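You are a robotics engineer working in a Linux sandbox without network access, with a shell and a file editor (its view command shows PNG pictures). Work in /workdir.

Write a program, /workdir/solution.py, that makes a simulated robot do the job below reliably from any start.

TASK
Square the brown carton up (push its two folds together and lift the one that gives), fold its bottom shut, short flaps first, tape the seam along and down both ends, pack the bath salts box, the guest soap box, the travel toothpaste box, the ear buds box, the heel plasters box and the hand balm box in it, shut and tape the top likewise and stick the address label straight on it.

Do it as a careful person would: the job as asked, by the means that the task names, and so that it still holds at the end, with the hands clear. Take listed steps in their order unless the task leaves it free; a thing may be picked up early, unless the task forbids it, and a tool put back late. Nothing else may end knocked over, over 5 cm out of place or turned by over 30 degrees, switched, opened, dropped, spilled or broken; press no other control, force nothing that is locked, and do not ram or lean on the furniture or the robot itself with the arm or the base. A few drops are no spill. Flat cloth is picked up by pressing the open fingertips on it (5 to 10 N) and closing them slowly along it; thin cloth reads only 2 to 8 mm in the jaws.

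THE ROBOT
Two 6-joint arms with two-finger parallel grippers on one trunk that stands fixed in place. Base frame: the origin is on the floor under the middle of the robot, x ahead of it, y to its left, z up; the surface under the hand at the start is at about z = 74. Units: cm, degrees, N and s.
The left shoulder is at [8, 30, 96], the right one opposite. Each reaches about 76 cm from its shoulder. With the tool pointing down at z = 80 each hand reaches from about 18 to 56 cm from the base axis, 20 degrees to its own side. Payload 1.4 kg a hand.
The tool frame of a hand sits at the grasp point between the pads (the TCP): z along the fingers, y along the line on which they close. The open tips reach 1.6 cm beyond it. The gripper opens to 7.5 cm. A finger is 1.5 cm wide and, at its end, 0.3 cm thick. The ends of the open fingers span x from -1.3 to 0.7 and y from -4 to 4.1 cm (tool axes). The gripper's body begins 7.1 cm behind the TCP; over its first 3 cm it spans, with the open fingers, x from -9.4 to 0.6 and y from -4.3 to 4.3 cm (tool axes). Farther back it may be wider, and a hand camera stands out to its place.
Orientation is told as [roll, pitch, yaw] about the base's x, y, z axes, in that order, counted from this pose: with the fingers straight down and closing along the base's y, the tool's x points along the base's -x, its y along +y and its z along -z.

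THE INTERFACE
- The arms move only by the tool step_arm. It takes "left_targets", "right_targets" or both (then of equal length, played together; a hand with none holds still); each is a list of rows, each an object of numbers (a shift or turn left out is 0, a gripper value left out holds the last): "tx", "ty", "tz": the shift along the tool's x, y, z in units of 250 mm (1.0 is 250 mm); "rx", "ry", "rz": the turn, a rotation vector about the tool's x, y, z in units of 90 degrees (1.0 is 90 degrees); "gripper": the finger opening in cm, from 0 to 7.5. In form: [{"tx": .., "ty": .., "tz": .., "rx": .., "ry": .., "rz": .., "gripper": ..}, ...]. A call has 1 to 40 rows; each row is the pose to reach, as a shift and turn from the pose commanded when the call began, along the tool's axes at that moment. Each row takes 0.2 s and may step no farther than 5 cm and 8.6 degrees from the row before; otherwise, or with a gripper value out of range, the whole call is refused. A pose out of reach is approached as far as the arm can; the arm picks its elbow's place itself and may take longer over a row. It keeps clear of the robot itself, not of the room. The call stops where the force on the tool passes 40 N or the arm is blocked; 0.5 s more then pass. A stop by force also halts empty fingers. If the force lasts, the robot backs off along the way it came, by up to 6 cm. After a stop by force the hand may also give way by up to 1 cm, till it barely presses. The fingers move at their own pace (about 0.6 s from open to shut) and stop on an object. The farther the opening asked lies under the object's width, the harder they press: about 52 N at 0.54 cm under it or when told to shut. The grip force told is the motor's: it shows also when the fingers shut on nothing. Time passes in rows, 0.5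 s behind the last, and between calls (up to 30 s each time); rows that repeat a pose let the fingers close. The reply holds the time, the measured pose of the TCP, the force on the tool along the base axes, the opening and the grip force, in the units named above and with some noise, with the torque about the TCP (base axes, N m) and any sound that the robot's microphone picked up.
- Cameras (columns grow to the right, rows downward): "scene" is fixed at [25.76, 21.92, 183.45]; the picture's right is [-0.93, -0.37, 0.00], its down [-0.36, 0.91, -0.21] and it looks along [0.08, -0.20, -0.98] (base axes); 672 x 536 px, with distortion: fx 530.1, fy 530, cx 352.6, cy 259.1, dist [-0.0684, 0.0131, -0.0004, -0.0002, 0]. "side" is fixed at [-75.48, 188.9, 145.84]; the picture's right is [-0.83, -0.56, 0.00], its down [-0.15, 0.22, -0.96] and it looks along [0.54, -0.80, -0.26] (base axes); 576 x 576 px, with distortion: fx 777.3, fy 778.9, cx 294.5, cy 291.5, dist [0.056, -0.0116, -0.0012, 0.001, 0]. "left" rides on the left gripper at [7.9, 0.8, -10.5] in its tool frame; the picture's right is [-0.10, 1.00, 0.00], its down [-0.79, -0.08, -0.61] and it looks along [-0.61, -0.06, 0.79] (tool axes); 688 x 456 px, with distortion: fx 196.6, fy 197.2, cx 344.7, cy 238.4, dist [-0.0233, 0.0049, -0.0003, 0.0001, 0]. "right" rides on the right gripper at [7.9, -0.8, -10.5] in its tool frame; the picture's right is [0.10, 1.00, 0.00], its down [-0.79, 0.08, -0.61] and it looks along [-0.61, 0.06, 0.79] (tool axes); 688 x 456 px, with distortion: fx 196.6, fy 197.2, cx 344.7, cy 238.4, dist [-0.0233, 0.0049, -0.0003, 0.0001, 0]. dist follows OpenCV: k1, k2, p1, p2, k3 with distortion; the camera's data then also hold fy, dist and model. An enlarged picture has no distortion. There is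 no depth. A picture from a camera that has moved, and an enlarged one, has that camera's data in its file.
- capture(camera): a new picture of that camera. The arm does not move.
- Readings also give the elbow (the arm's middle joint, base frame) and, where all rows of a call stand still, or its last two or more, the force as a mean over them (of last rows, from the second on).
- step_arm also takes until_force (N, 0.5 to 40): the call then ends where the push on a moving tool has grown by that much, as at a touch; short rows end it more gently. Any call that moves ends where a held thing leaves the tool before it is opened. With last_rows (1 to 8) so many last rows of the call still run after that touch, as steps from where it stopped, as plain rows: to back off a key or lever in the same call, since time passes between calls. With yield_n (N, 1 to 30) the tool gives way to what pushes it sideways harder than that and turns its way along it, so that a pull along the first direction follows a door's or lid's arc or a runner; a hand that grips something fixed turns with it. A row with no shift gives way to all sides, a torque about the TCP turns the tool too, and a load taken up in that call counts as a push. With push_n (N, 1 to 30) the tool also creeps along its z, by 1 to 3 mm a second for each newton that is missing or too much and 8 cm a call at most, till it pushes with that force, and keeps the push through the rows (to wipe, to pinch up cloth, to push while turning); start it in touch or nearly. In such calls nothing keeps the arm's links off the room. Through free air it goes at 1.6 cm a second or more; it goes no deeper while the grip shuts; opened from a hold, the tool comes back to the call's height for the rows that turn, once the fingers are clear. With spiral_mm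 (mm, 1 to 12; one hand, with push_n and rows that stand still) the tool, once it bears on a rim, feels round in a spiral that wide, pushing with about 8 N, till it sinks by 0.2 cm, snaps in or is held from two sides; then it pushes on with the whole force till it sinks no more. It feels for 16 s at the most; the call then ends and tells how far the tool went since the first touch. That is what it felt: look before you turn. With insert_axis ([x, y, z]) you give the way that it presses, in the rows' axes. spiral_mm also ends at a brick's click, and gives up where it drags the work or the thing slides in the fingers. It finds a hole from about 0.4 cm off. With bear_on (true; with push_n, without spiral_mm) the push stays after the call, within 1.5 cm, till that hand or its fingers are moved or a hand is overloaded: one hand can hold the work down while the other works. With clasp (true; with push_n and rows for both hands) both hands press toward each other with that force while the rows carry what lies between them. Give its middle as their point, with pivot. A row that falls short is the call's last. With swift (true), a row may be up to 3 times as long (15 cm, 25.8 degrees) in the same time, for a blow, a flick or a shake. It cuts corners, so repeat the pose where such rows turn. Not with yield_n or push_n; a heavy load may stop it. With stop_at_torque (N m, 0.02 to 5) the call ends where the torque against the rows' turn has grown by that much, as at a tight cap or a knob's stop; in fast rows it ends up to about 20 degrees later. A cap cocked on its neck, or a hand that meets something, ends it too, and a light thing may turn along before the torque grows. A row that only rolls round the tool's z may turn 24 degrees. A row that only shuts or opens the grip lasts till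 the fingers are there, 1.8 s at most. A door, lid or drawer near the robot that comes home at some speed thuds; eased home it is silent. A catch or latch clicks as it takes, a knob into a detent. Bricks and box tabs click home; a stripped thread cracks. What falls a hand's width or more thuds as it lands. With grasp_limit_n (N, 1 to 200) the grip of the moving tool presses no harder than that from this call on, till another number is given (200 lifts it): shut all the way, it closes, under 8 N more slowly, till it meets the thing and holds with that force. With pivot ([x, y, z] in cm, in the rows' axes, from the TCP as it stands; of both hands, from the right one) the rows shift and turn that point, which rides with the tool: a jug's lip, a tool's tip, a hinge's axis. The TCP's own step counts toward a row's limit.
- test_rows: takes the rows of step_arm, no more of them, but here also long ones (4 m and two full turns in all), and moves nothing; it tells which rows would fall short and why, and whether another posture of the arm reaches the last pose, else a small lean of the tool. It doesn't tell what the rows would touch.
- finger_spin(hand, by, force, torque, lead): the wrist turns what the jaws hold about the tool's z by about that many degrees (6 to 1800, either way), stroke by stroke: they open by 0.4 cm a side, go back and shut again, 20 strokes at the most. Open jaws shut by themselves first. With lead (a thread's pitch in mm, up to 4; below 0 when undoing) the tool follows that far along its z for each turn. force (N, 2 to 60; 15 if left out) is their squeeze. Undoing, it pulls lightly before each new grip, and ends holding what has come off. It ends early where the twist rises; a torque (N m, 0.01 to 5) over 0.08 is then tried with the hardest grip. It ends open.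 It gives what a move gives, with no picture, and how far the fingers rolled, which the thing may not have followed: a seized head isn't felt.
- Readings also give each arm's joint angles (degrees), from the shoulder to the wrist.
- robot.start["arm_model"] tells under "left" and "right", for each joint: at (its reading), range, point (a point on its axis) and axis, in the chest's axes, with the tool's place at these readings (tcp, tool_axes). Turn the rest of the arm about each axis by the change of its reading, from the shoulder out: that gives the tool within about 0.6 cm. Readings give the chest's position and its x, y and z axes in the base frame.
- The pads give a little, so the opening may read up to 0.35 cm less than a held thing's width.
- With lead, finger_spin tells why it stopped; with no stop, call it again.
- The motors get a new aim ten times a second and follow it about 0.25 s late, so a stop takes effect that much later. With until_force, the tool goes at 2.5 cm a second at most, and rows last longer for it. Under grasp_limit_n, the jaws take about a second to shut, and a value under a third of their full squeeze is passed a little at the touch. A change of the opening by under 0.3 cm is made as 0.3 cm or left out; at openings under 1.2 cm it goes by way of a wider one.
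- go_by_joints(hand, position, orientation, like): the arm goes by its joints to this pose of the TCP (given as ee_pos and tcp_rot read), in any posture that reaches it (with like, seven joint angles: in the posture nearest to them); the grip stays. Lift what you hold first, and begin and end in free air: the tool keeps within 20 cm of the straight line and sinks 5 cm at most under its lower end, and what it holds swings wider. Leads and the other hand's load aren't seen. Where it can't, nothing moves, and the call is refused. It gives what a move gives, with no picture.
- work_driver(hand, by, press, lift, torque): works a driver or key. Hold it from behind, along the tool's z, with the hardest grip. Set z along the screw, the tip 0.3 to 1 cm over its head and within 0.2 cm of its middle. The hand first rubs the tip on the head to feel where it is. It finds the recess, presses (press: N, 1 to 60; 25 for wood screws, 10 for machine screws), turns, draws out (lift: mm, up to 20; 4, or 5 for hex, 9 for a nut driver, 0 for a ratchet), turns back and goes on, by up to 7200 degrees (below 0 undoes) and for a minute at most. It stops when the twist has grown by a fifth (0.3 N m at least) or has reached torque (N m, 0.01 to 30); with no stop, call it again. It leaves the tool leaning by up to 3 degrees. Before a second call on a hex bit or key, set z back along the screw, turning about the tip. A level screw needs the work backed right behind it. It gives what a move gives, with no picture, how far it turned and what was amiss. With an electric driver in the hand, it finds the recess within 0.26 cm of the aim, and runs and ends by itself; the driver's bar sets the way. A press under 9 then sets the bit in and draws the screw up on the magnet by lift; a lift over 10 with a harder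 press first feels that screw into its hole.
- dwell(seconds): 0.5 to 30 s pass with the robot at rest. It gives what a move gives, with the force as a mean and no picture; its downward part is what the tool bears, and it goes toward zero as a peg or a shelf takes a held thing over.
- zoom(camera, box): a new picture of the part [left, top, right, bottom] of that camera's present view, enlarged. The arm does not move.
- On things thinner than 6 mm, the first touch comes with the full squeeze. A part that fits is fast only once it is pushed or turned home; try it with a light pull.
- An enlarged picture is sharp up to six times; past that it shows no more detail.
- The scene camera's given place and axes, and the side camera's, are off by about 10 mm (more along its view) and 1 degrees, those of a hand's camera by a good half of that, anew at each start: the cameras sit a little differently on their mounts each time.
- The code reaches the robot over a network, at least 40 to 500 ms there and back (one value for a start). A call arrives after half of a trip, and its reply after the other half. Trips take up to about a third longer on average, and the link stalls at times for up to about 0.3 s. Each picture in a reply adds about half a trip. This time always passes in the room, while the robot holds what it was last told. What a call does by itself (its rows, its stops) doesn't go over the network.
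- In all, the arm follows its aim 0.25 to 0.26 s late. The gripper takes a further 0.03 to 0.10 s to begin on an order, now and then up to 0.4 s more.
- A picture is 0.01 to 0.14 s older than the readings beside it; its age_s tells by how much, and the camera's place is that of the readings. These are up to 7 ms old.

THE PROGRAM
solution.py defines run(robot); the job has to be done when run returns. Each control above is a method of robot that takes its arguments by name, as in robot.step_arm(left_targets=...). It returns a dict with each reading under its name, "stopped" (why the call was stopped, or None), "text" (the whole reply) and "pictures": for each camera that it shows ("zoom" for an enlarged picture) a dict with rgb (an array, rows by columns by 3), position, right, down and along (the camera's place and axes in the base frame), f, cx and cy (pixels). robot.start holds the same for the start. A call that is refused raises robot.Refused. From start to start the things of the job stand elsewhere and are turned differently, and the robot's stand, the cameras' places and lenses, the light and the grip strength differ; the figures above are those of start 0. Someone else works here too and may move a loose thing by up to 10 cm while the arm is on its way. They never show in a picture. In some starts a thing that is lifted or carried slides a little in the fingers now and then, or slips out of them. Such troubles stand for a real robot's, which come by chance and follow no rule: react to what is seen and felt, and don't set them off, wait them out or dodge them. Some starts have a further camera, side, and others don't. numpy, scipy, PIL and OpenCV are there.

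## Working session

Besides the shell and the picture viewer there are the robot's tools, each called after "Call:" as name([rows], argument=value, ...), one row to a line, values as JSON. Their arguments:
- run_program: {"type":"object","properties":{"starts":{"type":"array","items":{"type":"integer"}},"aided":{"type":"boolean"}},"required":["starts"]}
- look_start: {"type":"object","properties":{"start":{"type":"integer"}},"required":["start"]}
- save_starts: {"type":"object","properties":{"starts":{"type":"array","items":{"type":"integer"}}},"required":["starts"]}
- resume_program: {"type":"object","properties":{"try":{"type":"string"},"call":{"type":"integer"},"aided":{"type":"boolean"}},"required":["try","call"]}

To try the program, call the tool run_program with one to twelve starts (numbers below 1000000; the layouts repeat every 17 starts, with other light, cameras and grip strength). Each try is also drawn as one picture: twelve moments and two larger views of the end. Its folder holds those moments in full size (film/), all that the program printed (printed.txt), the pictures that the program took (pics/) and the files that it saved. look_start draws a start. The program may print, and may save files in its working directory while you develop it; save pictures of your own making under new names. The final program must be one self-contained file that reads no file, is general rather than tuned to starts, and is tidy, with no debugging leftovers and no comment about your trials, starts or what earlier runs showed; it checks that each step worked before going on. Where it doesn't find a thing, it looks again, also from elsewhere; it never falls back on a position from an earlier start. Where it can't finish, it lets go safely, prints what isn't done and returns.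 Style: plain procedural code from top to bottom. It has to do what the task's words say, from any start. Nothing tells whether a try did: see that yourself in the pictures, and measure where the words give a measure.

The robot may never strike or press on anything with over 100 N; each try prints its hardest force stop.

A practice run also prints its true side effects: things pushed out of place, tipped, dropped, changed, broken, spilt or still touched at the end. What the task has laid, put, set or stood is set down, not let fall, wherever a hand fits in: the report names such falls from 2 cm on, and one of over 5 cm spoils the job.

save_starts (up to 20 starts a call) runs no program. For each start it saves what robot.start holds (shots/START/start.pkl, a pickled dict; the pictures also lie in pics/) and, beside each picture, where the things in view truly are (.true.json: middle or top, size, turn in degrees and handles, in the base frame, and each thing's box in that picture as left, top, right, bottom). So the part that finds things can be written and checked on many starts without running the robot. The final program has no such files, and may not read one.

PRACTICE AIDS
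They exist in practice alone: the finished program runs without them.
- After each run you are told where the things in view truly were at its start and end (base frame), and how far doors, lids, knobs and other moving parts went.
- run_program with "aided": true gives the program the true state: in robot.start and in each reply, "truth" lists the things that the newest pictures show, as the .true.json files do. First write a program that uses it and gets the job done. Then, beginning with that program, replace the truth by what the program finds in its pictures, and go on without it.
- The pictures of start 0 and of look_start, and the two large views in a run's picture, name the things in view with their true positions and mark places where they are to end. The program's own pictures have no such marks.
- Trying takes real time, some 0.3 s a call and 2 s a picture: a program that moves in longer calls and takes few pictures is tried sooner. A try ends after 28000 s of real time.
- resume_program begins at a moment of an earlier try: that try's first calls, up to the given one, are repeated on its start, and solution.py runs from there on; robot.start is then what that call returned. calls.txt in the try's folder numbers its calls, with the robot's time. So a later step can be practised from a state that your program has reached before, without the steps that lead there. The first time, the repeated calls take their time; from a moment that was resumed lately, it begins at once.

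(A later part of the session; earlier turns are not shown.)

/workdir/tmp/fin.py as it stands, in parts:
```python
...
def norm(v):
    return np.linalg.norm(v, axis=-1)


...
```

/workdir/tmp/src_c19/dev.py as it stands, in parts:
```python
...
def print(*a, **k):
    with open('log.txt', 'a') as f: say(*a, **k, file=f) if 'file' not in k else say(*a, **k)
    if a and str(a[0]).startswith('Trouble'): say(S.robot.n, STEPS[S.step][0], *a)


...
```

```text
truly, parts that move: brown carton back bottom flap turns from 90 (shut) to 0 (open) degrees: 0 at the start, -10.6 to 90.3 on the way, 51.6 at the end; brown carton front bottom flap turns from 90 (shut) to 0 (open) degrees: 0 at the start, -1.5 to 90.5 on the way, 52.7 at the end; brown carton left bottom flap turns from 90 (shut) to 0 (open) degrees: 0 at the start, 0 to 160.2 on the way, 95.8 at the end; brown carton back wall turns from 90 (shut) to 0 (open) degrees: 178 at the start, 53.9 to 178 on the way, 91.3 at the end; brown carton left wall turns from 90 (shut) to 0 (open) degrees: 2 at the start, 2 to 126.1 on the way, 92.3 at the end; brown carton back top flap turns from 90 (shut) to 0 (open) degrees: 0 at the start, 0 to 1 on the way, -0 at the end; brown carton front top flap turns from 90 (shut) to 0 (open) degrees: 0 at the start, 0 to 2.6 on the way, 0.4 at the end; brown carton left top flap turns from 90 (shut) to 0 (open) degrees: 0 at the start, 0 to 1.9 on the way, 0.6 at the end
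112 make room Trouble: a move was stopped
432 tape the bottom Trouble: the tape does not take hold
479 tape the bottom Trouble: the gun has slid in the fingers
524 tape the bottom Trouble: the tape does not take hold
630 tape the bottom Trouble: the tape does not take hold
711 tape the bottom Trouble: a place is out of reach
GAVE UP tape the bottom

start 110: the program ran to its end; ended at 2450 s after 962 calls; force stops 0; side effects: none; picture: runs/122_start110/film.png
truly, at the start (base frame, cm): brown carton middle [49.9, -10.3, 74.2], turned -87.0 degrees; bath salts box middle [37.7, 11.4, 76.0], turned 80.0 degrees; brown carton inside top [45.4, -10.5, 81.8], turned -87.0 degrees; guest soap box middle [50.4, 34.3, 75.5], turned -117.0 degrees; travel toothpaste box middle [64.3, 13.2, 75.4], turned 22.0 degrees; ear buds box middle [68.9, -38.0, 75.9], turned 48.0 degrees; heel plasters box middle [69.1, -12.6, 75.2], turned -173.0 degrees; hand balm box middle [50.2, -40.0, 76.0], turned 30.0 degrees; address label middle [62.8, 25.8, 81.5], turned -65.0 degrees; brown carton front bottom flap middle [41.0, -10.8, 74.2], turned to 0.0 degrees (shut 90.0, open 0.0); brown carton left bottom flap middle [41.2, -7.2, 74.8], turned to 0.0 degrees (shut 90.0, open 0.0); brown carton back bottom flap middle [41.8, -25.7, 75.1], turned to 0.0 degrees (shut 90.0, open 0.0); brown carton right bottom flap middle [42.4, -29.2, 74.4], turned to -0.0 degrees (shut 90.0, open 0.0); brown carton left wall middle [49.7, -6.8, 74.8], turned to 2.0 degrees (shut 90.0, open 0.0); brown carton back wall middle [50.7, -25.3, 75.1], turned to 178.0 degrees (shut 90.0, open 0.0); brown carton right wall middle [50.9, -28.8, 74.4], turned to 2.0 degrees (shut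 90.0, open 0.0)
truly, at the end (base frame, cm): brown carton middle [52.4, -0.9, 79.2], turned -26.0 degrees; bath salts box middle [49.1, -4.5, 76.6], turned -31.0 degrees; brown carton inside top [49.0, -7.7, 74.8], turned -26.0 degrees; guest soap box middle [54.3, -12.3, 76.2], turned 147.0 degrees; travel toothpaste box middle [43.5, -8.8, 76.1], turned 154.0 degrees; ear buds box middle [50.0, -5.5, 80.4], turned 62.0 degrees; heel plasters box middle [57.3, -7.1, 75.9], turned 151.0 degrees; hand balm box middle [46.8, -12.1, 79.6], turned -26.0 degrees; address label middle [50.7, -4.4, 84.5], turned -116.0 degrees; brown carton back wall middle [46.0, -14.8, 79.2], turned to 92.0 degrees (shut 90.0, open 0.0); brown carton back top flap middle [47.7, -11.4, 84.3], turned to 90.3 degrees (shut 90.0, open 0.0); brown carton right top flap middle [55.7, -11.2, 83.9], turned to 90.0 degrees (shut 90.0, open 0.0); brown carton left top flap middle [42.6, -4.5, 83.9], turned to 90.0 degrees (shut 90.0, open 0.0); red tape gun middle [56.6, -53.6, 76.9], turned 9.0 degrees; brown carton back bottom flap middle [47.7, -11.4, 74.2], turned to 90.0 degrees (shut 90.0, open 0.0); label feeder middle [65.1, 26.9, 77.7], turned -65.0 degrees
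truly, parts that move: brown carton front bottom flap turns from 90 (shut) to 0 (open) degrees: 0 at the start, -0.8 to 90.3 on the way, 90 at the end; brown carton left bottom flap turns from 90 (shut) to 0 (open) degrees: 0 at the start, -0.1 to 145.2 on the way, 89.7 at the end; brown carton back bottom flap turns from 90 (shut) to 0 (open) degrees: 0 at the start, -11.4 to 90.3 on the way, 90 at the end; brown carton right bottom flap turns from 90 (shut) to 0 (open) degrees: -0 at the start, -0.2 to 150.2 on the way, 89.7 at the end; brown carton left wall turns from 90 (shut) to 0 (open) degrees: 2 at the start, 2 to 134.5 on the way, 88 at the end; brown carton back wall turns from 90 (shut) to 0 (open) degrees: 178 at the start, 45.5 to 178 on the way, 92 at the end; brown carton right wall turns from 90 (shut) to 0 (open) degrees: 2 at the start, 2 to 134.5 on the way, 88 at the end; brown carton left top flap turns from 90 (shut) to 0 (open) degrees: 0 at the start, 0 to 131.1 on the way, 90 at the end
95 make room Trouble: the hand balm box has moved
ALL DONE

start 115: the program ran to its end; ended at 2189 s after 963 calls; force stops 0; side effects: none; picture: runs/122_start115/film.png
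truly, at the start (base frame, cm): brown carton middle [39.3, -1.3, 74.2], turned -77.0 degrees; bath salts box middle [36.5, 36.9, 76.0], turned -139.0 degrees; brown carton inside top [34.9, -2.3, 81.8], turned -77.0 degrees; guest soap box middle [45.5, 24.9, 75.5], turned 130.0 degrees; travel toothpaste box middle [65.3, 3.5, 75.4], turned -91.0 degrees; ear buds box middle [66.1, -13.7, 75.9], turned -32.0 degrees; heel plasters box middle [52.5, 38.8, 75.2], turned 90.0 degrees; hand balm box middle [47.6, -33.8, 76.0], turned -98.0 degrees; address label middle [66.6, 25.9, 81.5], turned -119.0 degrees; brown carton front bottom flap middle [30.6, -3.4, 74.2], turned to 0.0 degrees (shut 90.0, open 0.0); brown carton left bottom flap middle [30.2, 0.2, 74.8], turned to 0.0 degrees (shut 90.0, open 0.0); brown carton back bottom flap middle [34.1, -17.9, 75.1], turned to 0.0 degrees (shut 90.0, open 0.0); brown carton left wall middle [38.5, 2.1, 74.8], turned to 2.0 degrees (shut 90.0, open 0.0); brown carton back wall middle [42.7, -15.9, 75.1], turned to 178.0 degrees (shut 90.0, open 0.0); brown carton right bottom flap middle [35.3, -21.3, 74.4], turned to -0.0 degrees (shut 90.0, open 0.0); brown carton right wall middle [43.6, -19.3, 74.4], turned to 2.0 degrees (shut 90.0, open 0.0)
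truly, at the end (base frame, cm): brown carton middle [51.7, -0.5, 79.2], turned -29.0 degrees; bath salts box middle [48.0, -4.2, 76.6], turned -32.0 degrees; brown carton inside top [47.9, -7.2, 74.8], turned -29.0 degrees; guest soap box middle [52.8, -12.7, 76.2], turned 147.0 degrees; travel toothpaste box middle [42.3, -8.1, 76.2], turned 151.0 degrees; ear buds box middle [48.9, -5.3, 80.4], turned 60.0 degrees; heel plasters box middle [56.0, -7.5, 75.9], turned -31.0 degrees; hand balm box middle [45.6, -11.2, 79.3], turned 151.0 degrees; address label middle [49.6, -4.1, 84.5], turned -119.0 degrees; brown carton back wall middle [44.5, -14.1, 79.2], turned to 91.8 degrees (shut 90.0, open 0.0); brown carton back top flap middle [46.4, -10.8, 84.3], turned to 90.3 degrees (shut 90.0, open 0.0); red tape gun middle [52.8, -50.8, 76.9], turned 14.0 degrees; brown carton right top flap middle [54.5, -11.0, 83.9], turned to 90.0 degrees (shut 90.0, open 0.0); brown carton left top flap middle [41.7, -3.6, 83.9], turned to 90.0 degrees (shut 90.0, open 0.0); brown carton back bottom flap middle [46.4, -10.8, 74.2], turned to 90.0 degrees (shut 90.0, open 0.0); brown carton right wall middle [57.8, -12.8, 79.2], turned to 88.2 degrees (shut 90.0, open 0.0)
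truly, parts that move: brown carton front bottom flap turns from 90 (shut) to 0 (open) degrees: 0 at the start, -1.1 to 90.4 on the way, 90 at the end; brown carton left bottom flap turns from 90 (shut) to 0 (open) degrees: 0 at the start, -0.6 to 153.8 on the way, 89.7 at the end; brown carton back bottom flap turns from 90 (shut) to 0 (open) degrees: 0 at the start, -12 to 90.4 on the way, 90 at the end; brown carton left wall turns from 90 (shut) to 0 (open) degrees: 2 at the start, 2 to 134.7 on the way, 88.2 at the end; brown carton back wall turns from 90 (shut) to 0 (open) degrees: 178 at the start, 45.3 to 178 on the way, 91.8 at the end; brown carton right bottom flap turns from 90 (shut) to 0 (open) degrees: -0 at the start, -0.2 to 150 on the way, 89.7 at the end; brown carton right wall turns from 90 (shut) to 0 (open) degrees: 2 at the start, 2 to 134.7 on the way, 88.2 at the end; brown carton left top flap turns from 90 (shut) to 0 (open) degrees: 0 at the start, 0 to 131.1 on the way, 90 at the end
94 make room Trouble: the hand balm box has moved
ALL DONE

start 104: the program ran to its end; ended at 2442 s after 1070 calls; force stops 0; side effects: bath salts box was let fall 2 cm into its place; picture: runs/122_start104/film.png
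truly, at the start (base frame, cm): brown carton middle [49.2, -9.2, 74.2], turned -91.0 degrees; bath salts box middle [39.9, 29.5, 76.0], turned -13.0 degrees; brown carton inside top [44.8, -9.1, 81.8], turned -91.0 degrees; guest soap box middle [36.9, 13.5, 75.5], turned 115.0 degrees; travel toothpaste box middle [67.2, 0.0, 75.4], turned -96.0 degrees; ear buds box middle [66.8, -37.4, 75.9], turned 73.0 degrees; heel plasters box middle [55.6, 15.0, 75.2], turned -94.0 degrees; hand balm box middle [42.9, -38.8, 76.0], turned 71.0 degrees; address label middle [64.7, 18.4, 81.5], turned -80.0 degrees; brown carton left bottom flap middle [40.8, -5.6, 74.8], turned to 0.0 degrees (shut 90.0, open 0.0); brown carton back bottom flap middle [40.1, -24.0, 75.1], turned to 0.0 degrees (shut 90.0, open 0.0); brown carton front bottom flap middle [40.3, -9.1, 74.2], turned to 0.0 degrees (shut 90.0, open 0.0); brown carton right bottom flap middle [40.5, -27.6, 74.4], turned to -0.0 degrees (shut 90.0, open 0.0); brown carton left wall middle [49.3, -5.7, 74.8], turned to 2.0 degrees (shut 90.0, open 0.0); brown carton back wall middle [49.0, -24.2, 75.1], turned to 178.0 degrees (shut 90.0, open 0.0); brown carton left top flap middle [57.8, -5.8, 74.8], turned to 0.0 degrees (shut 90.0, open 0.0)
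truly, at the end (base frame, cm): brown carton middle [50.8, -0.4, 79.2], turned -29.0 degrees; bath salts box middle [47.5, -3.6, 76.6], turned 148.0 degrees; brown carton inside top [47.1, -7.1, 74.8], turned -29.0 degrees; guest soap box middle [52.5, -11.6, 76.2], turned 145.0 degrees; travel toothpaste box middle [41.5, -8.0, 76.1], turned -28.0 degrees; ear buds box middle [48.1, -5.5, 80.4], turned 59.0 degrees; heel plasters box middle [55.4, -6.8, 75.9], turned -30.0 degrees; hand balm box middle [44.6, -11.3, 79.5], turned 151.0 degrees; address label middle [49.2, -4.0, 84.5], turned -119.0 degrees; brown carton back wall middle [43.9, -14.1, 79.2], turned to 91.9 degrees (shut 90.0, open 0.0); brown carton back top flap middle [45.7, -10.8, 84.3], turned to 90.3 degrees (shut 90.0, open 0.0); brown carton right top flap middle [53.7, -10.9, 83.9], turned to 90.0 degrees (shut 90.0, open 0.0); red tape gun middle [49.4, -55.9, 76.9], turned -21.0 degrees; brown carton left top flap middle [40.9, -3.6, 83.9], turned to 90.0 degrees (shut 90.0, open 0.0); brown carton back bottom flap middle [45.7, -10.8, 74.2], turned to 90.0 degrees (shut 90.0, open 0.0); brown carton right wall middle [57.1, -12.6, 79.2], turned to 88.1 degrees (shut 90.0, open 0.0)
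truly, parts that move: brown carton left bottom flap turns from 90 (shut) to 0 (open) degrees: 0 at the start, 0 to 152.1 on the way, 89.7 at the end; brown carton back bottom flap turns from 90 (shut) to 0 (open) degrees: 0 at the start, -11.2 to 90.4 on the way, 90 at the end; brown carton front bottom flap turns from 90 (shut) to 0 (open) degrees: 0 at the start, -1.2 to 90.4 on the way, 90 at the end; brown carton right bottom flap turns from 90 (shut) to 0 (open) degrees: -0 at the start, -0.1 to 148.5 on the way, 89.7 at the end; brown carton left wall turns from 90 (shut) to 0 (open) degrees: 2 at the start, 2 to 133.9 on the way, 88.1 at the end; brown carton back wall turns from 90 (shut) to 0 (open) degrees: 178 at the start, 46.1 to 178 on the way, 91.9 at the end; brown carton left top flap turns from 90 (shut) to 0 (open) degrees: 0 at the start, 0 to 131.1 on the way, 90 at the end; brown carton front top flap turns from 90 (shut) to 0 (open) degrees: 0 at the start, -1.5 to 90.3 on the way, 90.3 at the end
ALL DONE

start 106: the program ran to its end; ended at 1856 s after 756 calls; force stops 0; side effects: none; picture: runs/122_start106/film.png
truly, at the start (base frame, cm): brown carton middle [41.7, 0.3, 74.2], turned -63.0 degrees; bath salts box middle [36.9, 39.8, 76.0], turned -112.0 degrees; brown carton inside top [37.7, -1.7, 81.8], turned -63.0 degrees; guest soap box middle [38.3, 29.3, 75.5], turned 3.0 degrees; travel toothpaste box middle [63.6, 15.8, 75.4], turned 111.0 degrees; ear buds box middle [60.9, -27.8, 75.9], turned -164.0 degrees; heel plasters box middle [52.5, 19.9, 75.2], turned 0.0 degrees; hand balm box middle [34.5, -29.7, 76.0], turned -136.0 degrees; address label middle [60.7, 33.7, 81.5], turned -106.0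 degrees; brown carton left bottom flap middle [32.5, -0.3, 74.8], turned to 0.0 degrees (shut 90.0, open 0.0); brown carton front bottom flap middle [33.7, -3.7, 74.2], turned to 0.0 degrees (shut 90.0, open 0.0); brown carton left top flap middle [47.7, 7.3, 74.8], turned to 0.0 degrees (shut 90.0, open 0.0); brown carton left wall middle [40.1, 3.5, 74.8], turned to 2.0 degrees (shut 90.0, open 0.0); brown carton back bottom flap middle [40.5, -17.1, 75.1], turned to 0.0 degrees (shut 90.0, open 0.0); brown carton front top flap middle [49.6, 4.3, 74.2], turned to 0.0 degrees (shut 90.0, open 0.0); brown carton right bottom flap middle [42.4, -20.0, 74.4], turned to -0.0 degrees (shut 90.0, open 0.0)
truly, at the end (base frame, cm): brown carton middle [49.3, -10.7, 79.2], turned -65.0 degrees; bath salts box middle [36.9, 39.8, 76.0], turned -112.0 degrees; brown carton inside top [42.3, -13.9, 74.8], turned -65.0 degrees; guest soap box middle [38.2, 6.7, 75.5], turned 23.0 degrees; travel toothpaste box middle [38.0, -10.8, 76.4], turned -64.0 degrees; ear buds box middle [55.6, -39.5, 75.9], turned 169.0 degrees; heel plasters box middle [48.8, -18.9, 75.9], turned -65.0 degrees; hand balm box middle [36.0, -39.5, 76.0], turned -18.0 degrees; address label middle [60.7, 33.7, 81.5], turned -106.0 degrees; brown carton right top flap middle [47.2, -24.4, 87.7], turned to -1.3 degrees (shut 90.0, open 0.0); brown carton back top flap middle [35.6, -17.7, 88.1], turned to -0.4 degrees (shut 90.0, open 0.0); brown carton right wall middle [47.1, -24.4, 79.2], turned to 87.4 degrees (shut 90.0, open 0.0); brown carton back wall middle [35.6, -17.7, 79.2], turned to 92.6 degrees (shut 90.0, open 0.0); brown carton right bottom flap middle [45.4, -21.0, 74.6], turned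 to 89.9 degrees (shut 90.0, open 0.0); brown carton front top flap middle [49.2, -10.7, 88.1], turned to 0.9 degrees (shut 90.0, open 0.0); red tape gun middle [44.3, -55.0, 76.9], turned 38.0 degrees
truly, parts that move: brown carton left bottom flap turns from 90 (shut) to 0 (open) degrees: 0 at the start, -0.4 to 150.7 on the way, 89.9 at the end; brown carton front bottom flap turns from 90 (shut) to 0 (open) degrees: 0 at the start, -1.4 to 90.4 on the way, 90.1 at the end; brown carton left top flap turns from 90 (shut) to 0 (open) degrees: 0 at the start, 0 to 30.8 on the way, 8.9 at the end; brown carton left wall turns from 90 (shut) to 0 (open) degrees: 2 at the start, 2 to 135 on the way, 87.4 at the end; brown carton back bottom flap turns from 90 (shut) to 0 (open) degrees: 0 at the start, -10.6 to 90.4 on the way, 90.2 at the end; brown carton front top flap turns from 90 (shut) to 0 (open) degrees: 0 at the start, -0.5 to 3 on the way, 0.9 at the end; brown carton right bottom flap turns from 90 (shut) to 0 (open) degrees: -0 at the start, -0 to 150.4 on the way, 89.9 at the end; brown carton back wall turns from 90 (shut) to 0 (open) degrees: 178 at the start, 45 to 178 on the way, 92.6 at the end
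557 pack the travel toothpaste box Trouble: a move was stopped
580 pack the travel toothpaste box Trouble: a move was stopped
626 pack the guest soap box Trouble: a move was stopped
665 pack the guest soap box Trouble: the guest soap box has slid in the fingers
691 pack the guest soap box Trouble: the guest soap box has slid in the fingers
717 pack the guest soap box Trouble: the guest soap box has slid in the fingers
743 pack the guest soap box Trouble: the guest soap box has slid in the fingers
GAVE UP pack the guest soap box

start 114: the program ran to its end; ended at 2528 s after 939 calls; force stops 0; side effects: none; picture: runs/122_start114/film.png
truly, at the start (base frame, cm): bath salts box middle [36.9, 27.2, 76.0], turned 73.0 degrees; brown carton inside top [44.5, 7.5, 81.8], turned -90.0 degrees; guest soap box middle [41.4, 49.0, 75.5], turned 18.0 degrees; travel toothpaste box middle [69.6, 23.5, 75.4], turned -2.0 degrees; ear buds box middle [66.8, -0.1, 75.9], turned -74.0 degrees; heel plasters box middle [47.0, 23.4, 75.2], turned -113.0 degrees; hand balm box middle [69.6, -22.5, 76.0], turned 86.0 degrees; address label middle [61.5, 37.5, 81.5], turned -90.0 degrees; brown carton back bottom flap middle [40.1, -7.5, 75.1], turned to 0.0 degrees (shut 90.0, open 0.0); brown carton left bottom flap middle [40.5, 11.0, 74.8], turned to 0.0 degrees (shut 90.0, open 0.0); brown carton right bottom flap middle [40.5, -11.0, 74.4], turned to -0.0 degrees (shut 90.0, open 0.0); brown carton front bottom flap middle [40.1, 7.5, 74.2], turned to 0.0 degrees (shut 90.0, open 0.0); brown carton left wall middle [49.0, 11.0, 74.8], turned to 2.0 degrees (shut 90.0, open 0.0); brown carton back wall middle [49.0, -7.5, 75.1], turned to 178.0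 degrees (shut 90.0, open 0.0); brown carton left top flap middle [57.5, 11.0, 74.8], turned to 0.0 degrees (shut 90.0, open 0.0); brown carton front top flap middle [57.9, 7.5, 74.2], turned to 0.0 degrees (shut 90.0, open 0.0)
truly, at the end (base frame, cm): brown carton middle [52.6, -1.4, 79.2], turned -27.0 degrees; bath salts box middle [49.1, -4.7, 76.6], turned 151.0 degrees; brown carton inside top [49.1, -8.2, 74.8], turned -27.0 degrees; guest soap box middle [54.2, -13.0, 76.2], turned -32.0 degrees; travel toothpaste box middle [43.5, -9.0, 76.1], turned 150.0 degrees; ear buds box middle [50.0, -6.0, 80.4], turned 63.0 degrees; heel plasters box middle [57.2, -7.9, 75.9], turned 151.0 degrees; hand balm box middle [46.7, -12.5, 79.6], turned -27.0 degrees; address label middle [51.0, -4.5, 84.5], turned -117.0 degrees; red tape gun middle [52.5, -37.3, 76.9], turned 4.0 degrees; brown carton back wall middle [46.0, -15.3, 79.2], turned to 91.9 degrees (shut 90.0, open 0.0); brown carton back top flap middle [47.8, -11.9, 84.3], turned to 90.1 degrees (shut 90.0, open 0.0); brown carton right top flap middle [55.8, -11.8, 83.9], turned to 90.0 degrees (shut 90.0, open 0.0); brown carton left top flap middle [42.8, -4.9, 83.9], turned to 90.0 degrees (shut 90.0, open 0.0); label feeder middle [64.1, 37.5, 77.7], turned -90.0 degrees; brown carton back bottom flap middle [47.8, -11.9, 74.2], turned to 90.0 degrees (shut 90.0, open 0.0)
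truly, parts that move: brown carton back bottom flap turns from 90 (shut) to 0 (open) degrees: 0 at the start, -11.5 to 90.3 on the way, 90 at the end; brown carton left bottom flap turns from 90 (shut) to 0 (open) degrees: 0 at the start, 0 to 146.5 on the way, 89.7 at the end; brown carton right bottom flap turns from 90 (shut) to 0 (open) degrees: -0 at the start, -0 to 148.3 on the way, 89.7 at the end; brown carton front bottom flap turns from 90 (shut) to 0 (open) degrees: 0 at the start, -0.4 to 90.3 on the way, 90 at the end; brown carton left wall turns from 90 (shut) to 0 (open) degrees: 2 at the start, 2 to 134.2 on the way, 88.1 at the end; brown carton back wall turns from 90 (shut) to 0 (open) degrees: 178 at the start, 45.8 to 178 on the way, 91.9 at the end; brown carton left top flap turns from 90 (shut) to 0 (open) degrees: 0 at the start, 0 to 131.1 on the way, 90 at the end; brown carton front top flap turns from 90 (shut) to 0 (open) degrees: 0 at the start, -1.5 to 90.3 on the way, 90.3 at the end
ALL DONE

start 116: the program ran to its end; ended at 2325 s after 969 calls; force stops 0; side effects: none; picture: runs/122_start116/film.png
truly, at the start (base frame, cm): bath salts box middle [37.7, 39.7, 76.0], turned -99.0 degrees; brown carton inside top [42.8, 5.9, 81.8], turned -97.0 degrees; guest soap box middle [46.0, 24.3, 75.5], turned -84.0 degrees; travel toothpaste box middle [71.0, 6.9, 75.4], turned -80.0 degrees; ear buds box middle [68.3, -11.0, 75.9], turned -83.0 degrees; heel plasters box middle [52.8, 37.1, 75.2], turned -124.0 degrees; hand balm box middle [39.4, -26.5, 76.0], turned -43.0 degrees; address label middle [71.3, 28.5, 81.5], turned -103.0 degrees; brown carton back bottom flap middle [36.6, -8.4, 75.1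], turned to 0.0 degrees (shut 90.0, open 0.0); brown carton right bottom flap middle [36.6, -11.9, 74.4], turned to -0.0 degrees (shut 90.0, open 0.0); brown carton front bottom flap middle [38.4, 6.5, 74.2], turned to 0.0 degrees (shut 90.0, open 0.0); brown carton back wall middle [45.5, -9.5, 75.1], turned to 178.0 degrees (shut 90.0, open 0.0); brown carton right wall middle [45.0, -13.0, 74.4], turned to 2.0 degrees (shut 90.0, open 0.0); brown carton left bottom flap middle [39.3, 9.9, 74.8], turned to 0.0 degrees (shut 90.0, open 0.0); brown carton left wall middle [47.7, 8.9, 74.8], turned to 2.0 degrees (shut 90.0, open 0.0); brown carton back top flap middle [54.3, -10.5, 75.1], turned to 0.0 degrees (shut 90.0, open 0.0)
truly, at the end (base frame, cm): brown carton middle [52.5, -1.0, 79.2], turned -27.0 degrees; bath salts box middle [49.3, -4.4, 76.6], turned -33.0 degrees; brown carton inside top [49.0, -7.8, 74.8], turned -27.0 degrees; guest soap box middle [54.5, -12.1, 76.2], turned 147.0 degrees; travel toothpaste box middle [43.5, -8.8, 76.1], turned 154.0 degrees; ear buds box middle [50.0, -5.8, 80.4], turned -117.0 degrees; heel plasters box middle [57.3, -7.4, 75.9], turned 151.0 degrees; hand balm box middle [46.8, -12.1, 79.5], turned 153.0 degrees; address label middle [50.7, -4.5, 84.5], turned -117.0 degrees; brown carton back wall middle [45.9, -14.9, 79.2], turned to 91.9 degrees (shut 90.0, open 0.0); red tape gun middle [51.3, -46.5, 76.9], turned -3.0 degrees; brown carton back top flap middle [47.7, -11.5, 84.3], turned to 90.1 degrees (shut 90.0, open 0.0); brown carton right top flap middle [55.7, -11.4, 83.9], turned to 90.0 degrees (shut 90.0, open 0.0); brown carton left top flap middle [42.7, -4.5, 83.9], turned to 90.0 degrees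 (shut 90.0, open 0.0); brown carton back bottom flap middle [47.7, -11.5, 74.2], turned to 90.0 degrees (shut 90.0, open 0.0); brown carton front top flap middle [50.7, -4.4, 84.3], turned to 90.3 degrees (shut 90.0, open 0.0)
truly, parts that move: brown carton back bottom flap turns from 90 (shut) to 0 (open) degrees: 0 at the start, -11.2 to 90.3 on the way, 90 at the end; brown carton right bottom flap turns from 90 (shut) to 0 (open) degrees: -0 at the start, -0 to 150.4 on the way, 89.7 at the end; brown carton front bottom flap turns from 90 (shut) to 0 (open) degrees: 0 at the start, -1.3 to 90.3 on the way, 90 at the end; brown carton back wall turns from 90 (shut) to 0 (open) degrees: 178 at the start, 45 to 178 on the way, 91.9 at the end; brown carton right wall turns from 90 (shut) to 0 (open) degrees: 2 at the start, 2 to 135 on the way, 88.1 at the end; brown carton left bottom flap turns from 90 (shut) to 0 (open) degrees: 0 at the start, 0 to 145.2 on the way, 89.7 at the end; brown carton left wall turns from 90 (shut) to 0 (open) degrees: 2 at the start, 2 to 135 on the way, 88.1 at the end; brown carton back top flap turns from 90 (shut) to 0 (open) degrees: 0 at the start, -4.1 to 90.3 on the way, 90.1 at the end
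ALL DONE
```

```bash
cd /workdir && awk '/checkpoint 15 /{f=1} f' runs/122_start105/log.txt | cut -c1-230 | head -34; echo ======; awk '/checkpoint 19 /{f=1} f' runs/122_start118/log.txt | cut -c1-230 | head -12
```

```text
DONE pack the hand balm box cpu 3 == checkpoint 15 at call 638 t=1526.7
640 SEEN ear b -0.1,0.1,1 moved 0.0
640 pack ear buds box 1.0 0.4 [-3.2  0.   1.9] (hd -10 lean 24 q [20. -1. -8.]) (hd 26 lean 24 q [ 23.  -2. -10.])
643 seen from right 79.6 [ 0.4  0.2 -0.1] 0.3
645 gap 4.7 4.8 [-0.1 -0.   0.1]
649 in hand fit 65.9
649 INHAND ear buds box prior [2.3 0.4 2.8] seen [1.9 0.5 3.2] turned 1.1
650 caught [-2.5 -2.1 -2.7]
651 caught [-2.3 -1.4 -1.7]
652 in: ear b [-0.7 -6.5  3.7] 0 161 hand off [0.4 0.9 0.9]
653 in: ear b [-0.5 -5.4  1.2] 5 154
660 TRACK true [ 39.  -12.9  79.2] hd -61 up [0. 0. 1.] th 87 ft=-1 rb=90 | prior (4.4,-1.9,-0.0) hd -2.9 sh 0  | seen (-0.1,0.1,-0.0) hd 0.0 sh 1  0.88
660 in: heel  [ 0.1  0.2 -0. ] 0 0 | trave [0.6 0.3 0.1] -5 5 | guest [ 0.3  0.  -0. ] -5 0 | bath  [-0.2 -0.5 -0.1] -5 3 | hand  [ 0.1 -0.4 -0.2] -3 5 | ear b [ 3.3 -2.4  1.2] 2 154
661 inside ear buds box 31.5 225.0
DONE pack the ear buds box cpu 2 == checkpoint 16 at call 661 t=1580.3
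661 break short 2.0 (hd 29 lean 6 q [72. -5. 88.]) (hd -128 lean 20 q [67. 20. 98.]) (hd 29 lean 18 q [ 47.  -6. -23.]) (hd 52 lean 20 q [ 35. -12. -16.])
669 TRACK true [ 39.  -12.9  79.2] hd -61 up [0. 0. 1.] th 87 ft=-1 lt=11 | prior (-0.1,0.1,0.0) hd -0.0 sh 1  | seen (0.1,0.1,0.0) hd -0.0 sh 1  0.77
679 left th=87.4 ft=-1 lt=88 [45.8, -9.0, 79.2] -62.0 90
680 backing 3.2 (hd -74 lean 72 q [-63.  40. -34.])
695 right th=87.4 ft=-1 lb=90 lt=44 rt=84 [45.8, -9.0, 79.2] -62.0 90
703 TRACK true [ 39.2 -12.8  79.2] hd -62 up [0. 0. 1.] th 87 ft=-1 rb=90 rt=46 | prior (-0.0,0.1,-0.0) hd 0.9 sh 1  | seen (-0.1,0.1,-0.0) hd -0.1 sh 0  0.85
703 overbend 0.1 (hd -51 lean 12 q [61.  1.  4.]) (hd -51 lean 12 q [45.  1.  4.]) (hd 80 lean 36 q [ 55. -36. -49.]) (hd 55 lean 24 q [ 22. -17. -52.])
710 held th=87.5 fb=90 lb=90 lt=131 rt=87 [45.8, -9.0, 79.2] -62.0 90
718 TRACK true [ 39.2 -12.8  79.2] hd -62 up [0. 0. 1.] th 88 ft=-1 rb=90 rt=51 | prior (-0.1,0.1,-0.0) hd -0.1 sh 0 rt+39 | seen (-0.1,0.1,-0.0) hd -0.1 sh 0  0.87
718 overbend 0.1 (hd -51 lean 12 q [61.  1.  4.]) (hd -51 lean 12 q [45.  1.  4.]) (hd 80 lean 36 q [ 55. -36. -49.]) (hd 55 lean 24 q [ 22. -17. -52.])
725 held th=87.6 lb=90 lt=132 rb=90 rt=104 [45.8, -9.0, 79.2] -62.0 90
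733 TRACK true [ 39.2 -12.8  79.2] hd -62 up [-0.  0.  1.] th 88 ft=-1 rb=90 rt=62 | prior (-0.1,0.1,-0.0) hd -0.2 sh 0 rt+28 | seen (-0.1,0.1,-0.0) hd -0.1 sh 0  0.88
DONE fold the short top flaps cpu 8 == checkpoint 17 at call 733 t=1806.8
733 first_good 1 1.7
733 slide left 9.9 (hd -62 lean 48 q [ 9. 18. 11.]) (hd -26 lean 48 q [  5.  -6. -11.])
739 TRACK true [ 39.1 -12.8  79.2] hd -62 up [-0. -0.  1.] th 88 fb=90 ft=-1 lb=90 lt=80 rt=62 | prior (-0.1,0.1,-0.0) hd -0.0 sh 0  | seen (0.0,0.1,-0.0) hd -0.2 sh -0  0.93
742 carried th=87.6 fb=90 ft=-2 lb=90 lt=80 rt=62 [52.1, -1.8, 79.2] -29.0 90
749 TRACK true [48.6 -8.7 79.2] hd -29 up [ 0. -0.  1.] th 88 bb=90 lt=80 rt=62 | prior (1.4,1.7,-0.0) hd 3.3 sh -0  | seen (-0.0,0.1,-0.0) hd -0.2 sh 0  0.93
749 slide left 9.9 (hd -29 lean 48 q [  5.  -5. -10.]) (hd -26 lean 48 q [  5.  -6. -11.])
======
DONE tape the top cpu 10 == checkpoint 19 at call 855 t=1984.8
857 SEEN label -0.3,-0.2,0 moved 0.2
857 label -1.2 -40.0 78.0 -90.0
861 SEEN label -0.1,-0.1,-0 moved 0.2
  [call 865 text: left hand out of reach, approached as far as the arm can: row 13 (row 13: the arm would meet the robot's body; short by 0.8 cm and 0.0 degrees)]
  [call 868 step_arm: stopped in row 22 (left hand): the held thing left the tool; the comma F [0.6, 0.6, 0.1] [0.8, 0.6, -0.7]]
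868 TROUBLE Trouble('a move was stopped') @ put_label_on:2901 > stick_label:2800 > go:681 > move:321 > play:347  th=88.1 bt=90 fb=90 ft=90 lt=90 rt=90 [50.9, -6.4, 79.2] -32.0 90
Trouble: a move was stopped
876 TRACK true [ 47.1 -13.   79.2] hd -32 up [0. 0. 1.] th 88 bb=90 bt=90 ft=90 lt=90 rt=90 | prior (0.0,-0.3,-0.0) hd 0.2 sh 1  | seen (-0.0,-0.3,-0.0) hd 0.4 sh 0  0.65
879 press 2.4 (hd 0 lean 12 q [59.  3. 38.])
884 first_good 3 1.2
884 press 1.2 (hd -62 lean 72 q [-72.  20. 109.])
```

```bash
cd /workdir && awk '/checkpoint 11 /{f=1} f' runs/122_start106/log.txt | grep -v "SEEN\|seen from" | cut -c1-210 | head -42; echo ======; awk '/checkpoint 08 /{f=1} f' runs/122_start107/log.txt | cut -c1-210 | head -30
```

```text
DONE pack the heel plasters box cpu 5 == checkpoint 11 at call 533 t=1387.7
535 shift travel toothpaste box left [4.4 1.5] (hd 21 lean 6 q [55. -2. -0.]) (hd 20 lean 6 q [ 40.  -5. -53.]) [40.   7.  75.4]
540 gap 3.3 3.4 [0.1 0.1 0.1]
549 pack travel toothpaste box 1.0 -0.2 [ 2.1 -0.   1.5] (hd 20 lean 18 q [41.  7. 27.]) (hd 124 lean 18 q [ 52. -19. -91.])
555 gap 3.3 3.4 [0.1 0.1 0.4]
  [call 557 step_arm: stopped in row 7 (right hand): the held thing left the tool; the comma F [0.0, 0.1, -0.4] [-1.5, -1.1, 0.5]]
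557 TROUBLE Trouble('a move was stopped') @ pack_box:2698 > put_in_slot:2652 > go:681 > move:321 > play:347  th=87.4 fb=90 ft=1 lb=90 lt=10 [50.2, -10.7, 79.2] -65.0 90
Trouble: a move was stopped
566 TRACK true [ 43.4 -14.3  79.2] hd -65 up [ 0. -0.  1.] th 87 ft=1 rb=90 | prior (-0.0,-0.3,-0.0) hd -0.0 sh 0  | seen (-0.0,-0.2,-0.0) hd 0.1 sh 0  0.91
573 faces travel toothpaste box [3.3 3.1 9.  1.  5.7 2.7] [11.5  2.8  3.4]
573 pack travel toothpaste box 0.9 -0.2 [ 2.1 -0.   1.8] (hd 44 lean 18 q [39.  1.  5.]) (hd 124 lean 18 q [ 53. -19. -91.])
579 gap 2.7 2.8 [0.2 0.1 0.2]
  [call 580 step_arm: stopped in row 5 (right hand): the held thing left the tool; the comma F [0.1, -0.5, -0.3] [0.0, 0.9, 0.0]]
580 TROUBLE Trouble('a move was stopped') @ pack_box:2696 > take_box:2523 > lift:703 > move:321 > play:347  th=87.4 bb=90 fb=90 ft=1 lb=90 lt=10 [50.2, -10.7, 79.2] -65.0 90
Trouble: a move was stopped
589 TRACK true [ 43.4 -14.3  79.2] hd -65 up [ 0. -0.  1.] th 87 ft=1 rb=90 | prior (-0.0,-0.2,-0.0) hd 0.1 sh 0  | seen (-0.1,-0.2,-0.0) hd 0.1 sh 0  0.92
596 pack travel toothpaste box 0.9 -0.2 [ 2.1 -0.   1.8] (hd 44 lean 18 q [38.  0.  5.]) (hd 124 lean 18 q [ 53. -19. -91.])
602 gap 2.7 2.8 [0.1 0.1 0.2]
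606 in hand fit 74.4
606 INHAND travel toothpaste box prior [ 0.2 -0.3 -0.3] seen [ 0.  -0.3  0. ] turned 0.6
607 caught [-0.8 -1.7 -3.9]
608 in: trave [ 0.  -0.   0.9] -0 87 hand off [-0.  -0.  -0.1]
609 in: trave [ 0.  -0.2 -0. ] 1 90
616 TRACK true [ 42.5 -14.2  79.2] hd -66 up [-0. -0.  1.] th 87 ft=1 rb=90 rt=-1 | prior (0.9,-0.3,-0.0) hd 0.7 sh 0  | seen (-0.1,-0.2,-0.0) hd 0.1 sh 0  0.93
616 in: heel  [-0.3  0.5 -0. ] 0 0 | trave [-0.3  0.6 -0. ] 1 90
617 inside travel toothpaste box 74.9 180.0
DONE pack the travel toothpaste box cpu 8 == checkpoint 12 at call 617 t=1575.7
620 shift guest soap box left [4.3 1.5] (hd -177 lean 12 q [55. -1. -4.]) (hd -160 lean 12 q [ 62.   8. -46.]) [40.   7.  75.5]
625 gap 5.2 5.2 [ 0.1 -0.3  0.8]
  [call 626 step_arm: stopped in row 5 (left hand): the held thing left the tool; the comman F [0.4, -0.1, -0.3] [1.8, -2.4, 0.1]]
626 TROUBLE Trouble('a move was stopped') @ pack_box:2693 > shift_box:2605 > take_box:2523 > lift:703 > move:321 > play:347  th=87.4 ft=1 rb=90 rt=-1 [49.3, -10.7, 79.2] -65.0 90
Trouble: a move was stopped
634 TRACK true [ 42.5 -14.2  79.2] hd -66 up [-0. -0.  1.] th 87 ft=1 rb=90 rt=-1 | prior (-0.1,-0.2,-0.0) hd 0.1 sh 0  | seen (-0.0,-0.2,-0.0) hd -0.1 sh -0  0.91
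641 shift guest soap box left [4.3 1.5] (hd 3 lean 6 q [30. -2. -4.]) (hd 20 lean 6 q [ 42.  -5. -51.]) [40.   7.  75.5]
646 gap 5.2 5.2 [ 0.2 -0.   0.3]
655 pack guest soap box 1.0 -0.2 [-1.7  0.   1.5] (hd 20 lean 24 q [32. 10. 27.]) (hd -72 lean 24 q [50. 24. 85.])
661 gap 5.2 5.2 [0.6 0.3 0.8]
665 in hand fit 53.3
665 INHAND guest soap box prior [ 0.1  0.3 -0.6] seen [ 0.7 -0.1 -0.7] turned 16.7
665 slid [-1.  -0.1 -0.6] 16.7 -1.5
665 TROUBLE Trouble('the guest soap box has slid in the fingers') @ pack_box:2698 > put_in_slot:2658 > require:190  th=87.4 ft=1 lt=9 rt=-1 [49.3, -10.7, 79.2] -65.0 90
Trouble: the guest soap box has slid in the fingers
======
DONE fold the long bottom flaps cpu 3 == checkpoint 08 at call 401 t=938.9
406 TRACK true [49.4 -7.8 86.6] hd -28 up [-0.  0. -1.] th 87 fb=53 ft=2 lb=98 rb=89 | prior (0.1,0.2,-0.0) hd 0.1 sh 0 rb+13 | seen (0.1,0.2,-0.0) hd 0.1 sh 0 rb+13 0.9
408 SEEN gun 0.1,0.3,-1 moved 0.0
412 SEEN gun 0.1,0.3,-0 moved 0.0
419 in hand fit 46.2
419 INHAND gun prior [-1.6 -3.7 -0.5] seen [-1.6 -3.7 -0.5] turned 0.0
421 TRACK true [50.  -6.9 86.6] hd -23 up [ 0. -0. -1.] th 87 bb=36 fb=53 lb=97 rb=89 | prior (-0.5,-0.6,-0.0) hd -4.0 sh 0 rb+13 | seen (0.1,0.2,-0.0) hd 0.0 sh 0 rb+13 0.82
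428 press roller [-10.    0.8  -5.8] b=5 C [46.7, -13.9, 86.6] -23.0
430 press roller [-9.2  0.7 -5.9] b=3 C [46.7, -13.9, 86.6] -23.0
432 press roller [-7.9  0.8 -6. ] b=1 C [46.7, -13.9, 86.6] -23.0
432 TROUBLE Trouble('the tape does not take hold') @ tape_seam:2393 > start_strip:2314 > require:190  th=87.4 bb=90 fb=90 lb=97 rb=90 [46.7, -13.9, 86.6] -23.0 90
Trouble: the tape does not take hold
456 TRACK true [39.6 19.9 81.8] hd -14 up [ 0.  1. -0.] th 87 bb=52 fb=53 lb=96 rb=89 | prior (10.6,-26.6,4.8) hd -9.8 sh 0 bb+38 fb+37 lb+4 rb+13 | seen (-0.0,0.3,-0.0) hd -0.1 sh 1 bb+38 fb+37 lb+4 rb+13 0.67
462 TRACK true [39.6 19.9 81.8] hd -14 up [ 0.  1. -0.] th 87 bb=52 fb=53 lb=96 rb=89 | prior (-0.0,0.3,-0.0) hd -0.1 sh 1 bb+38 fb+37 lb+4 rb+13 | seen (-0.0,0.3,-0.0) hd -0.1 sh 0 lb+4 rb+13 0.87
467 SEEN gun 0.1,0.2,-0 moved 1.7
471 SEEN gun 0.2,0.3,0 moved 0.1
479 in hand fit 63.9
479 INHAND gun prior [-0.5 -3.5 -0.1] seen [0.5 0.5 0.6] turned 10.7
479 TROUBLE Trouble('the gun has slid in the fingers') @ tape_seam:2390 > require:190  th=87.4 bb=52 fb=53 lb=96 rb=89 [39.3, 19.9, 89.5] -14.0 180
Trouble: the gun has slid in the fingers
491 TRACK true [39.6 19.9 81.8] hd -14 up [ 0.  1. -0.] th 87 bb=52 fb=53 lb=96 rb=89 | prior (-0.0,0.3,-0.0) hd -0.1 sh 0 lb+4 rb+13 | seen (-0.0,0.3,-0.0) hd -0.1 sh 0 lb+4 rb+13 0.87
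497 TRACK true [39.6 19.9 81.8] hd -14 up [ 0.  1. -0.] th 87 bb=52 fb=53 lb=96 rb=89 | prior (-0.0,0.3,-0.0) hd -0.1 sh 0 lb+4 rb+13 | seen (-0.0,0.2,-0.0) hd -0.1 sh 0 bb+7 lb+4 rb+13 0.84
499 SEEN gun -0.1,0.4,-4 moved 0.8
503 SEEN gun 0.2,0.3,0 moved 0.3
511 in hand fit 65.5
511 INHAND gun prior [ 0.4 -0.4  0.3] seen [0.3 0.1 0.7] turned 1.3
513 TRACK true [39.6 19.9 81.8] hd -14 up [ 0.  1. -0.] th 87 bb=52 fb=53 lb=96 rb=89 | prior (-0.0,0.2,-0.0) hd -0.1 sh 0 bb+7 lb+4 rb+13 | seen (0.1,0.2,-0.0) hd 0.3 sh -0 bb+7 lb+4 rb+13 0.82
  [call 517 text: left hand out of reach, approached as far as the arm can: row 26 (row 26: the arm would meet the robot's body; short by 0.9 cm and 2.0 degrees)]
520 press roller [-11.2   0.5  -5.5] b=8 C [38.7, 20.0, 89.5] -14.0
522 press roller [-8.6  0.8 -6. ] b=4 C [36.3, 20.5, 89.5] -14.0
```

```bash
cd /workdir && sed -n '/^def look_in_hand/,/^def gt/p;/^def dump/,/^def track/p' src/dev.py | cut -c1-220; ls runs/1[12]*/rec_*_hand.pkl | wc -l; grep -h "INHAND" runs/12[12]_*/log.txt | awk '{print}' | python3 -c "
import sys,re
import numpy as np
for l in sys.stdin:
    m=re.findall(r'\[([^\]]*)\]',l)
    if len(m)<2: print(l.strip()); continue
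    a,b=[np.array(x.split(),float) for x in m[:2]]; t=float(l.split()[-1])
    if np.linalg.norm(a)>1 or np.linalg.norm(b)>1 or t>5: print(l.strip())
"; grep -h "in hand fit" runs/12[12]_*/log.txt | awk '{print int($5/5)*5}' | sort -n | uniq -c | tr '\n' ';'; df -h /workdir | tail -1
```

```text
def dump(name, **more):
    pickle.dump(dict(rec=REC[:], truth=dict(S.robot.union), **more), open(f'rec_{S.robot.n:04d}_{name}.pkl', 'wb')); REC.clear()


_track, _relocate, _look_in_hand = track, relocate, look_in_hand


def track(*flaps, **k):
def look_in_hand(hand, *a):
    S.robot.union = {}; REC.clear(); prior = state_copy(); name = S.held[hand]
    _look_in_hand(hand, *a)
    t = {NAMES.get(k, k): t for k, t in S.robot.union.items()}.get(name)
    at = lambda grip: compose(where(hand), invert(grip))
    if t: print(S.robot.n, 'INHAND', name, 'prior', (at(prior['grip'][hand])[0] - t['centre']).round(1), 'seen', (at(S.grip[hand])[0] - t['centre']).round(1), 'turned', angle_between(prior['grip'][hand][1], S.grip[hand][
    dump('hand', prior=prior, hand=hand)


def gt(tag=''):
417
701 INHAND bath salts box prior [ 0.4 -0.3 -0.8] seen [ 0.6 -0.4 -0.6] turned 6.8
449 INHAND gun prior [-0.5 -0.6  0.7] seen [-0.3 -0.1  0.4] turned 0.7
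697 INHAND bath salts box prior [ 0.5 -0.6 -1.1] seen [-0.  -0.8 -0.8] turned 8.1
725 INHAND bath salts box prior [ 0.5 -0.7 -0.9] seen [ 0.1 -0.6 -0.6] turned 8.0
753 INHAND bath salts box prior [ 0.5 -0.6 -0.8] seen [ 0.2 -0.6 -0.7] turned 9.0
781 INHAND bath salts box prior [ 0.3 -0.6 -0.3] seen [ 0.1 -0.3 -0.4] turned 7.5
555 INHAND heel plasters box prior [ 0.  -0.5 -0.1] seen [-0.2  0.1 -1.4] turned 21.8
544 INHAND heel plasters box prior [ 0.3 -0.3 -0.4] seen [ 0.2 -0.6 -0.7] turned 9.7
639 INHAND bath salts box prior [ 0.3 -0.5 -0.8] seen [ 0.2 -0.6 -0.5] turned 5.6
719 INHAND ear buds box prior [2.  0.1 2.6] seen [1.7 0.2 2.9] turned 3.5
450 INHAND gun prior [-0.1 -0.3  1. ] seen [-0.1 -0.4  0.5] turned 0.6
592 INHAND heel plasters box prior [-0.  -0.3 -0. ] seen [-0.2 -0.8 -0.1] turned 7.9
705 INHAND bath salts box prior [ 0.4 -0.5 -0.5] seen [ 0.3 -0.6 -1.5] turned 4.0
607 INHAND bath salts box prior [ 0.5 -0.3 -0.9] seen [ 0.1 -0.5 -0.5] turned 5.6
649 INHAND ear buds box prior [2.3 0.4 2.8] seen [1.9 0.5 3.2] turned 1.1
522 INHAND heel plasters box prior [ 0.1 -0.3 -0.3] seen [ 0.2 -0.3 -0.8] turned 11.4
665 INHAND guest soap box prior [ 0.1  0.3 -0.6] seen [ 0.7 -0.1 -0.7] turned 16.7
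691 INHAND guest soap box prior [ 0.1  0.2 -0.8] seen [ 0.1 -0.2 -0.5] turned 11.9
717 INHAND guest soap box prior [-0.   0.2 -0.8] seen [ 0.1 -0.3 -0.5] turned 12.1
419 INHAND gun prior [-1.6 -3.7 -0.5] seen [-1.6 -3.7 -0.5] turned 0.0
479 INHAND gun prior [-0.5 -3.5 -0.1] seen [0.5 0.5 0.6] turned 10.7
618 INHAND gun prior [ 0.2 -0.7  0.8] seen [0.4 0.1 0.7] turned 1.3
639 INHAND bath salts box prior [ 0.4 -0.4 -0.9] seen [ 0.2 -0.3 -0.2] turned 3.2
636 INHAND bath salts box prior [ 0.5 -0.4 -0.8] seen [ 0.4 -0.4 -0.5] turned 6.5
643 INHAND bath salts box prior [ 0.3 -0.6 -1.1] seen [-0.1 -0.6 -0.6] turned 4.3
666 INHAND bath salts box prior [ 0.5 -0.4 -0.7] seen [ 0.3 -0.6 -0.5] turned 5.4
611 INHAND bath salts box prior [ 0.6 -0.6 -0.7] seen [ 0.2 -0.7 -0.6] turned 5.6
      1 40;      2 45;      3 50;      5 55;     43 60;     41 65;     48 70;     41 75;      3 80;      1 85;/dev/vda        252G   22G   60G  27% /
```

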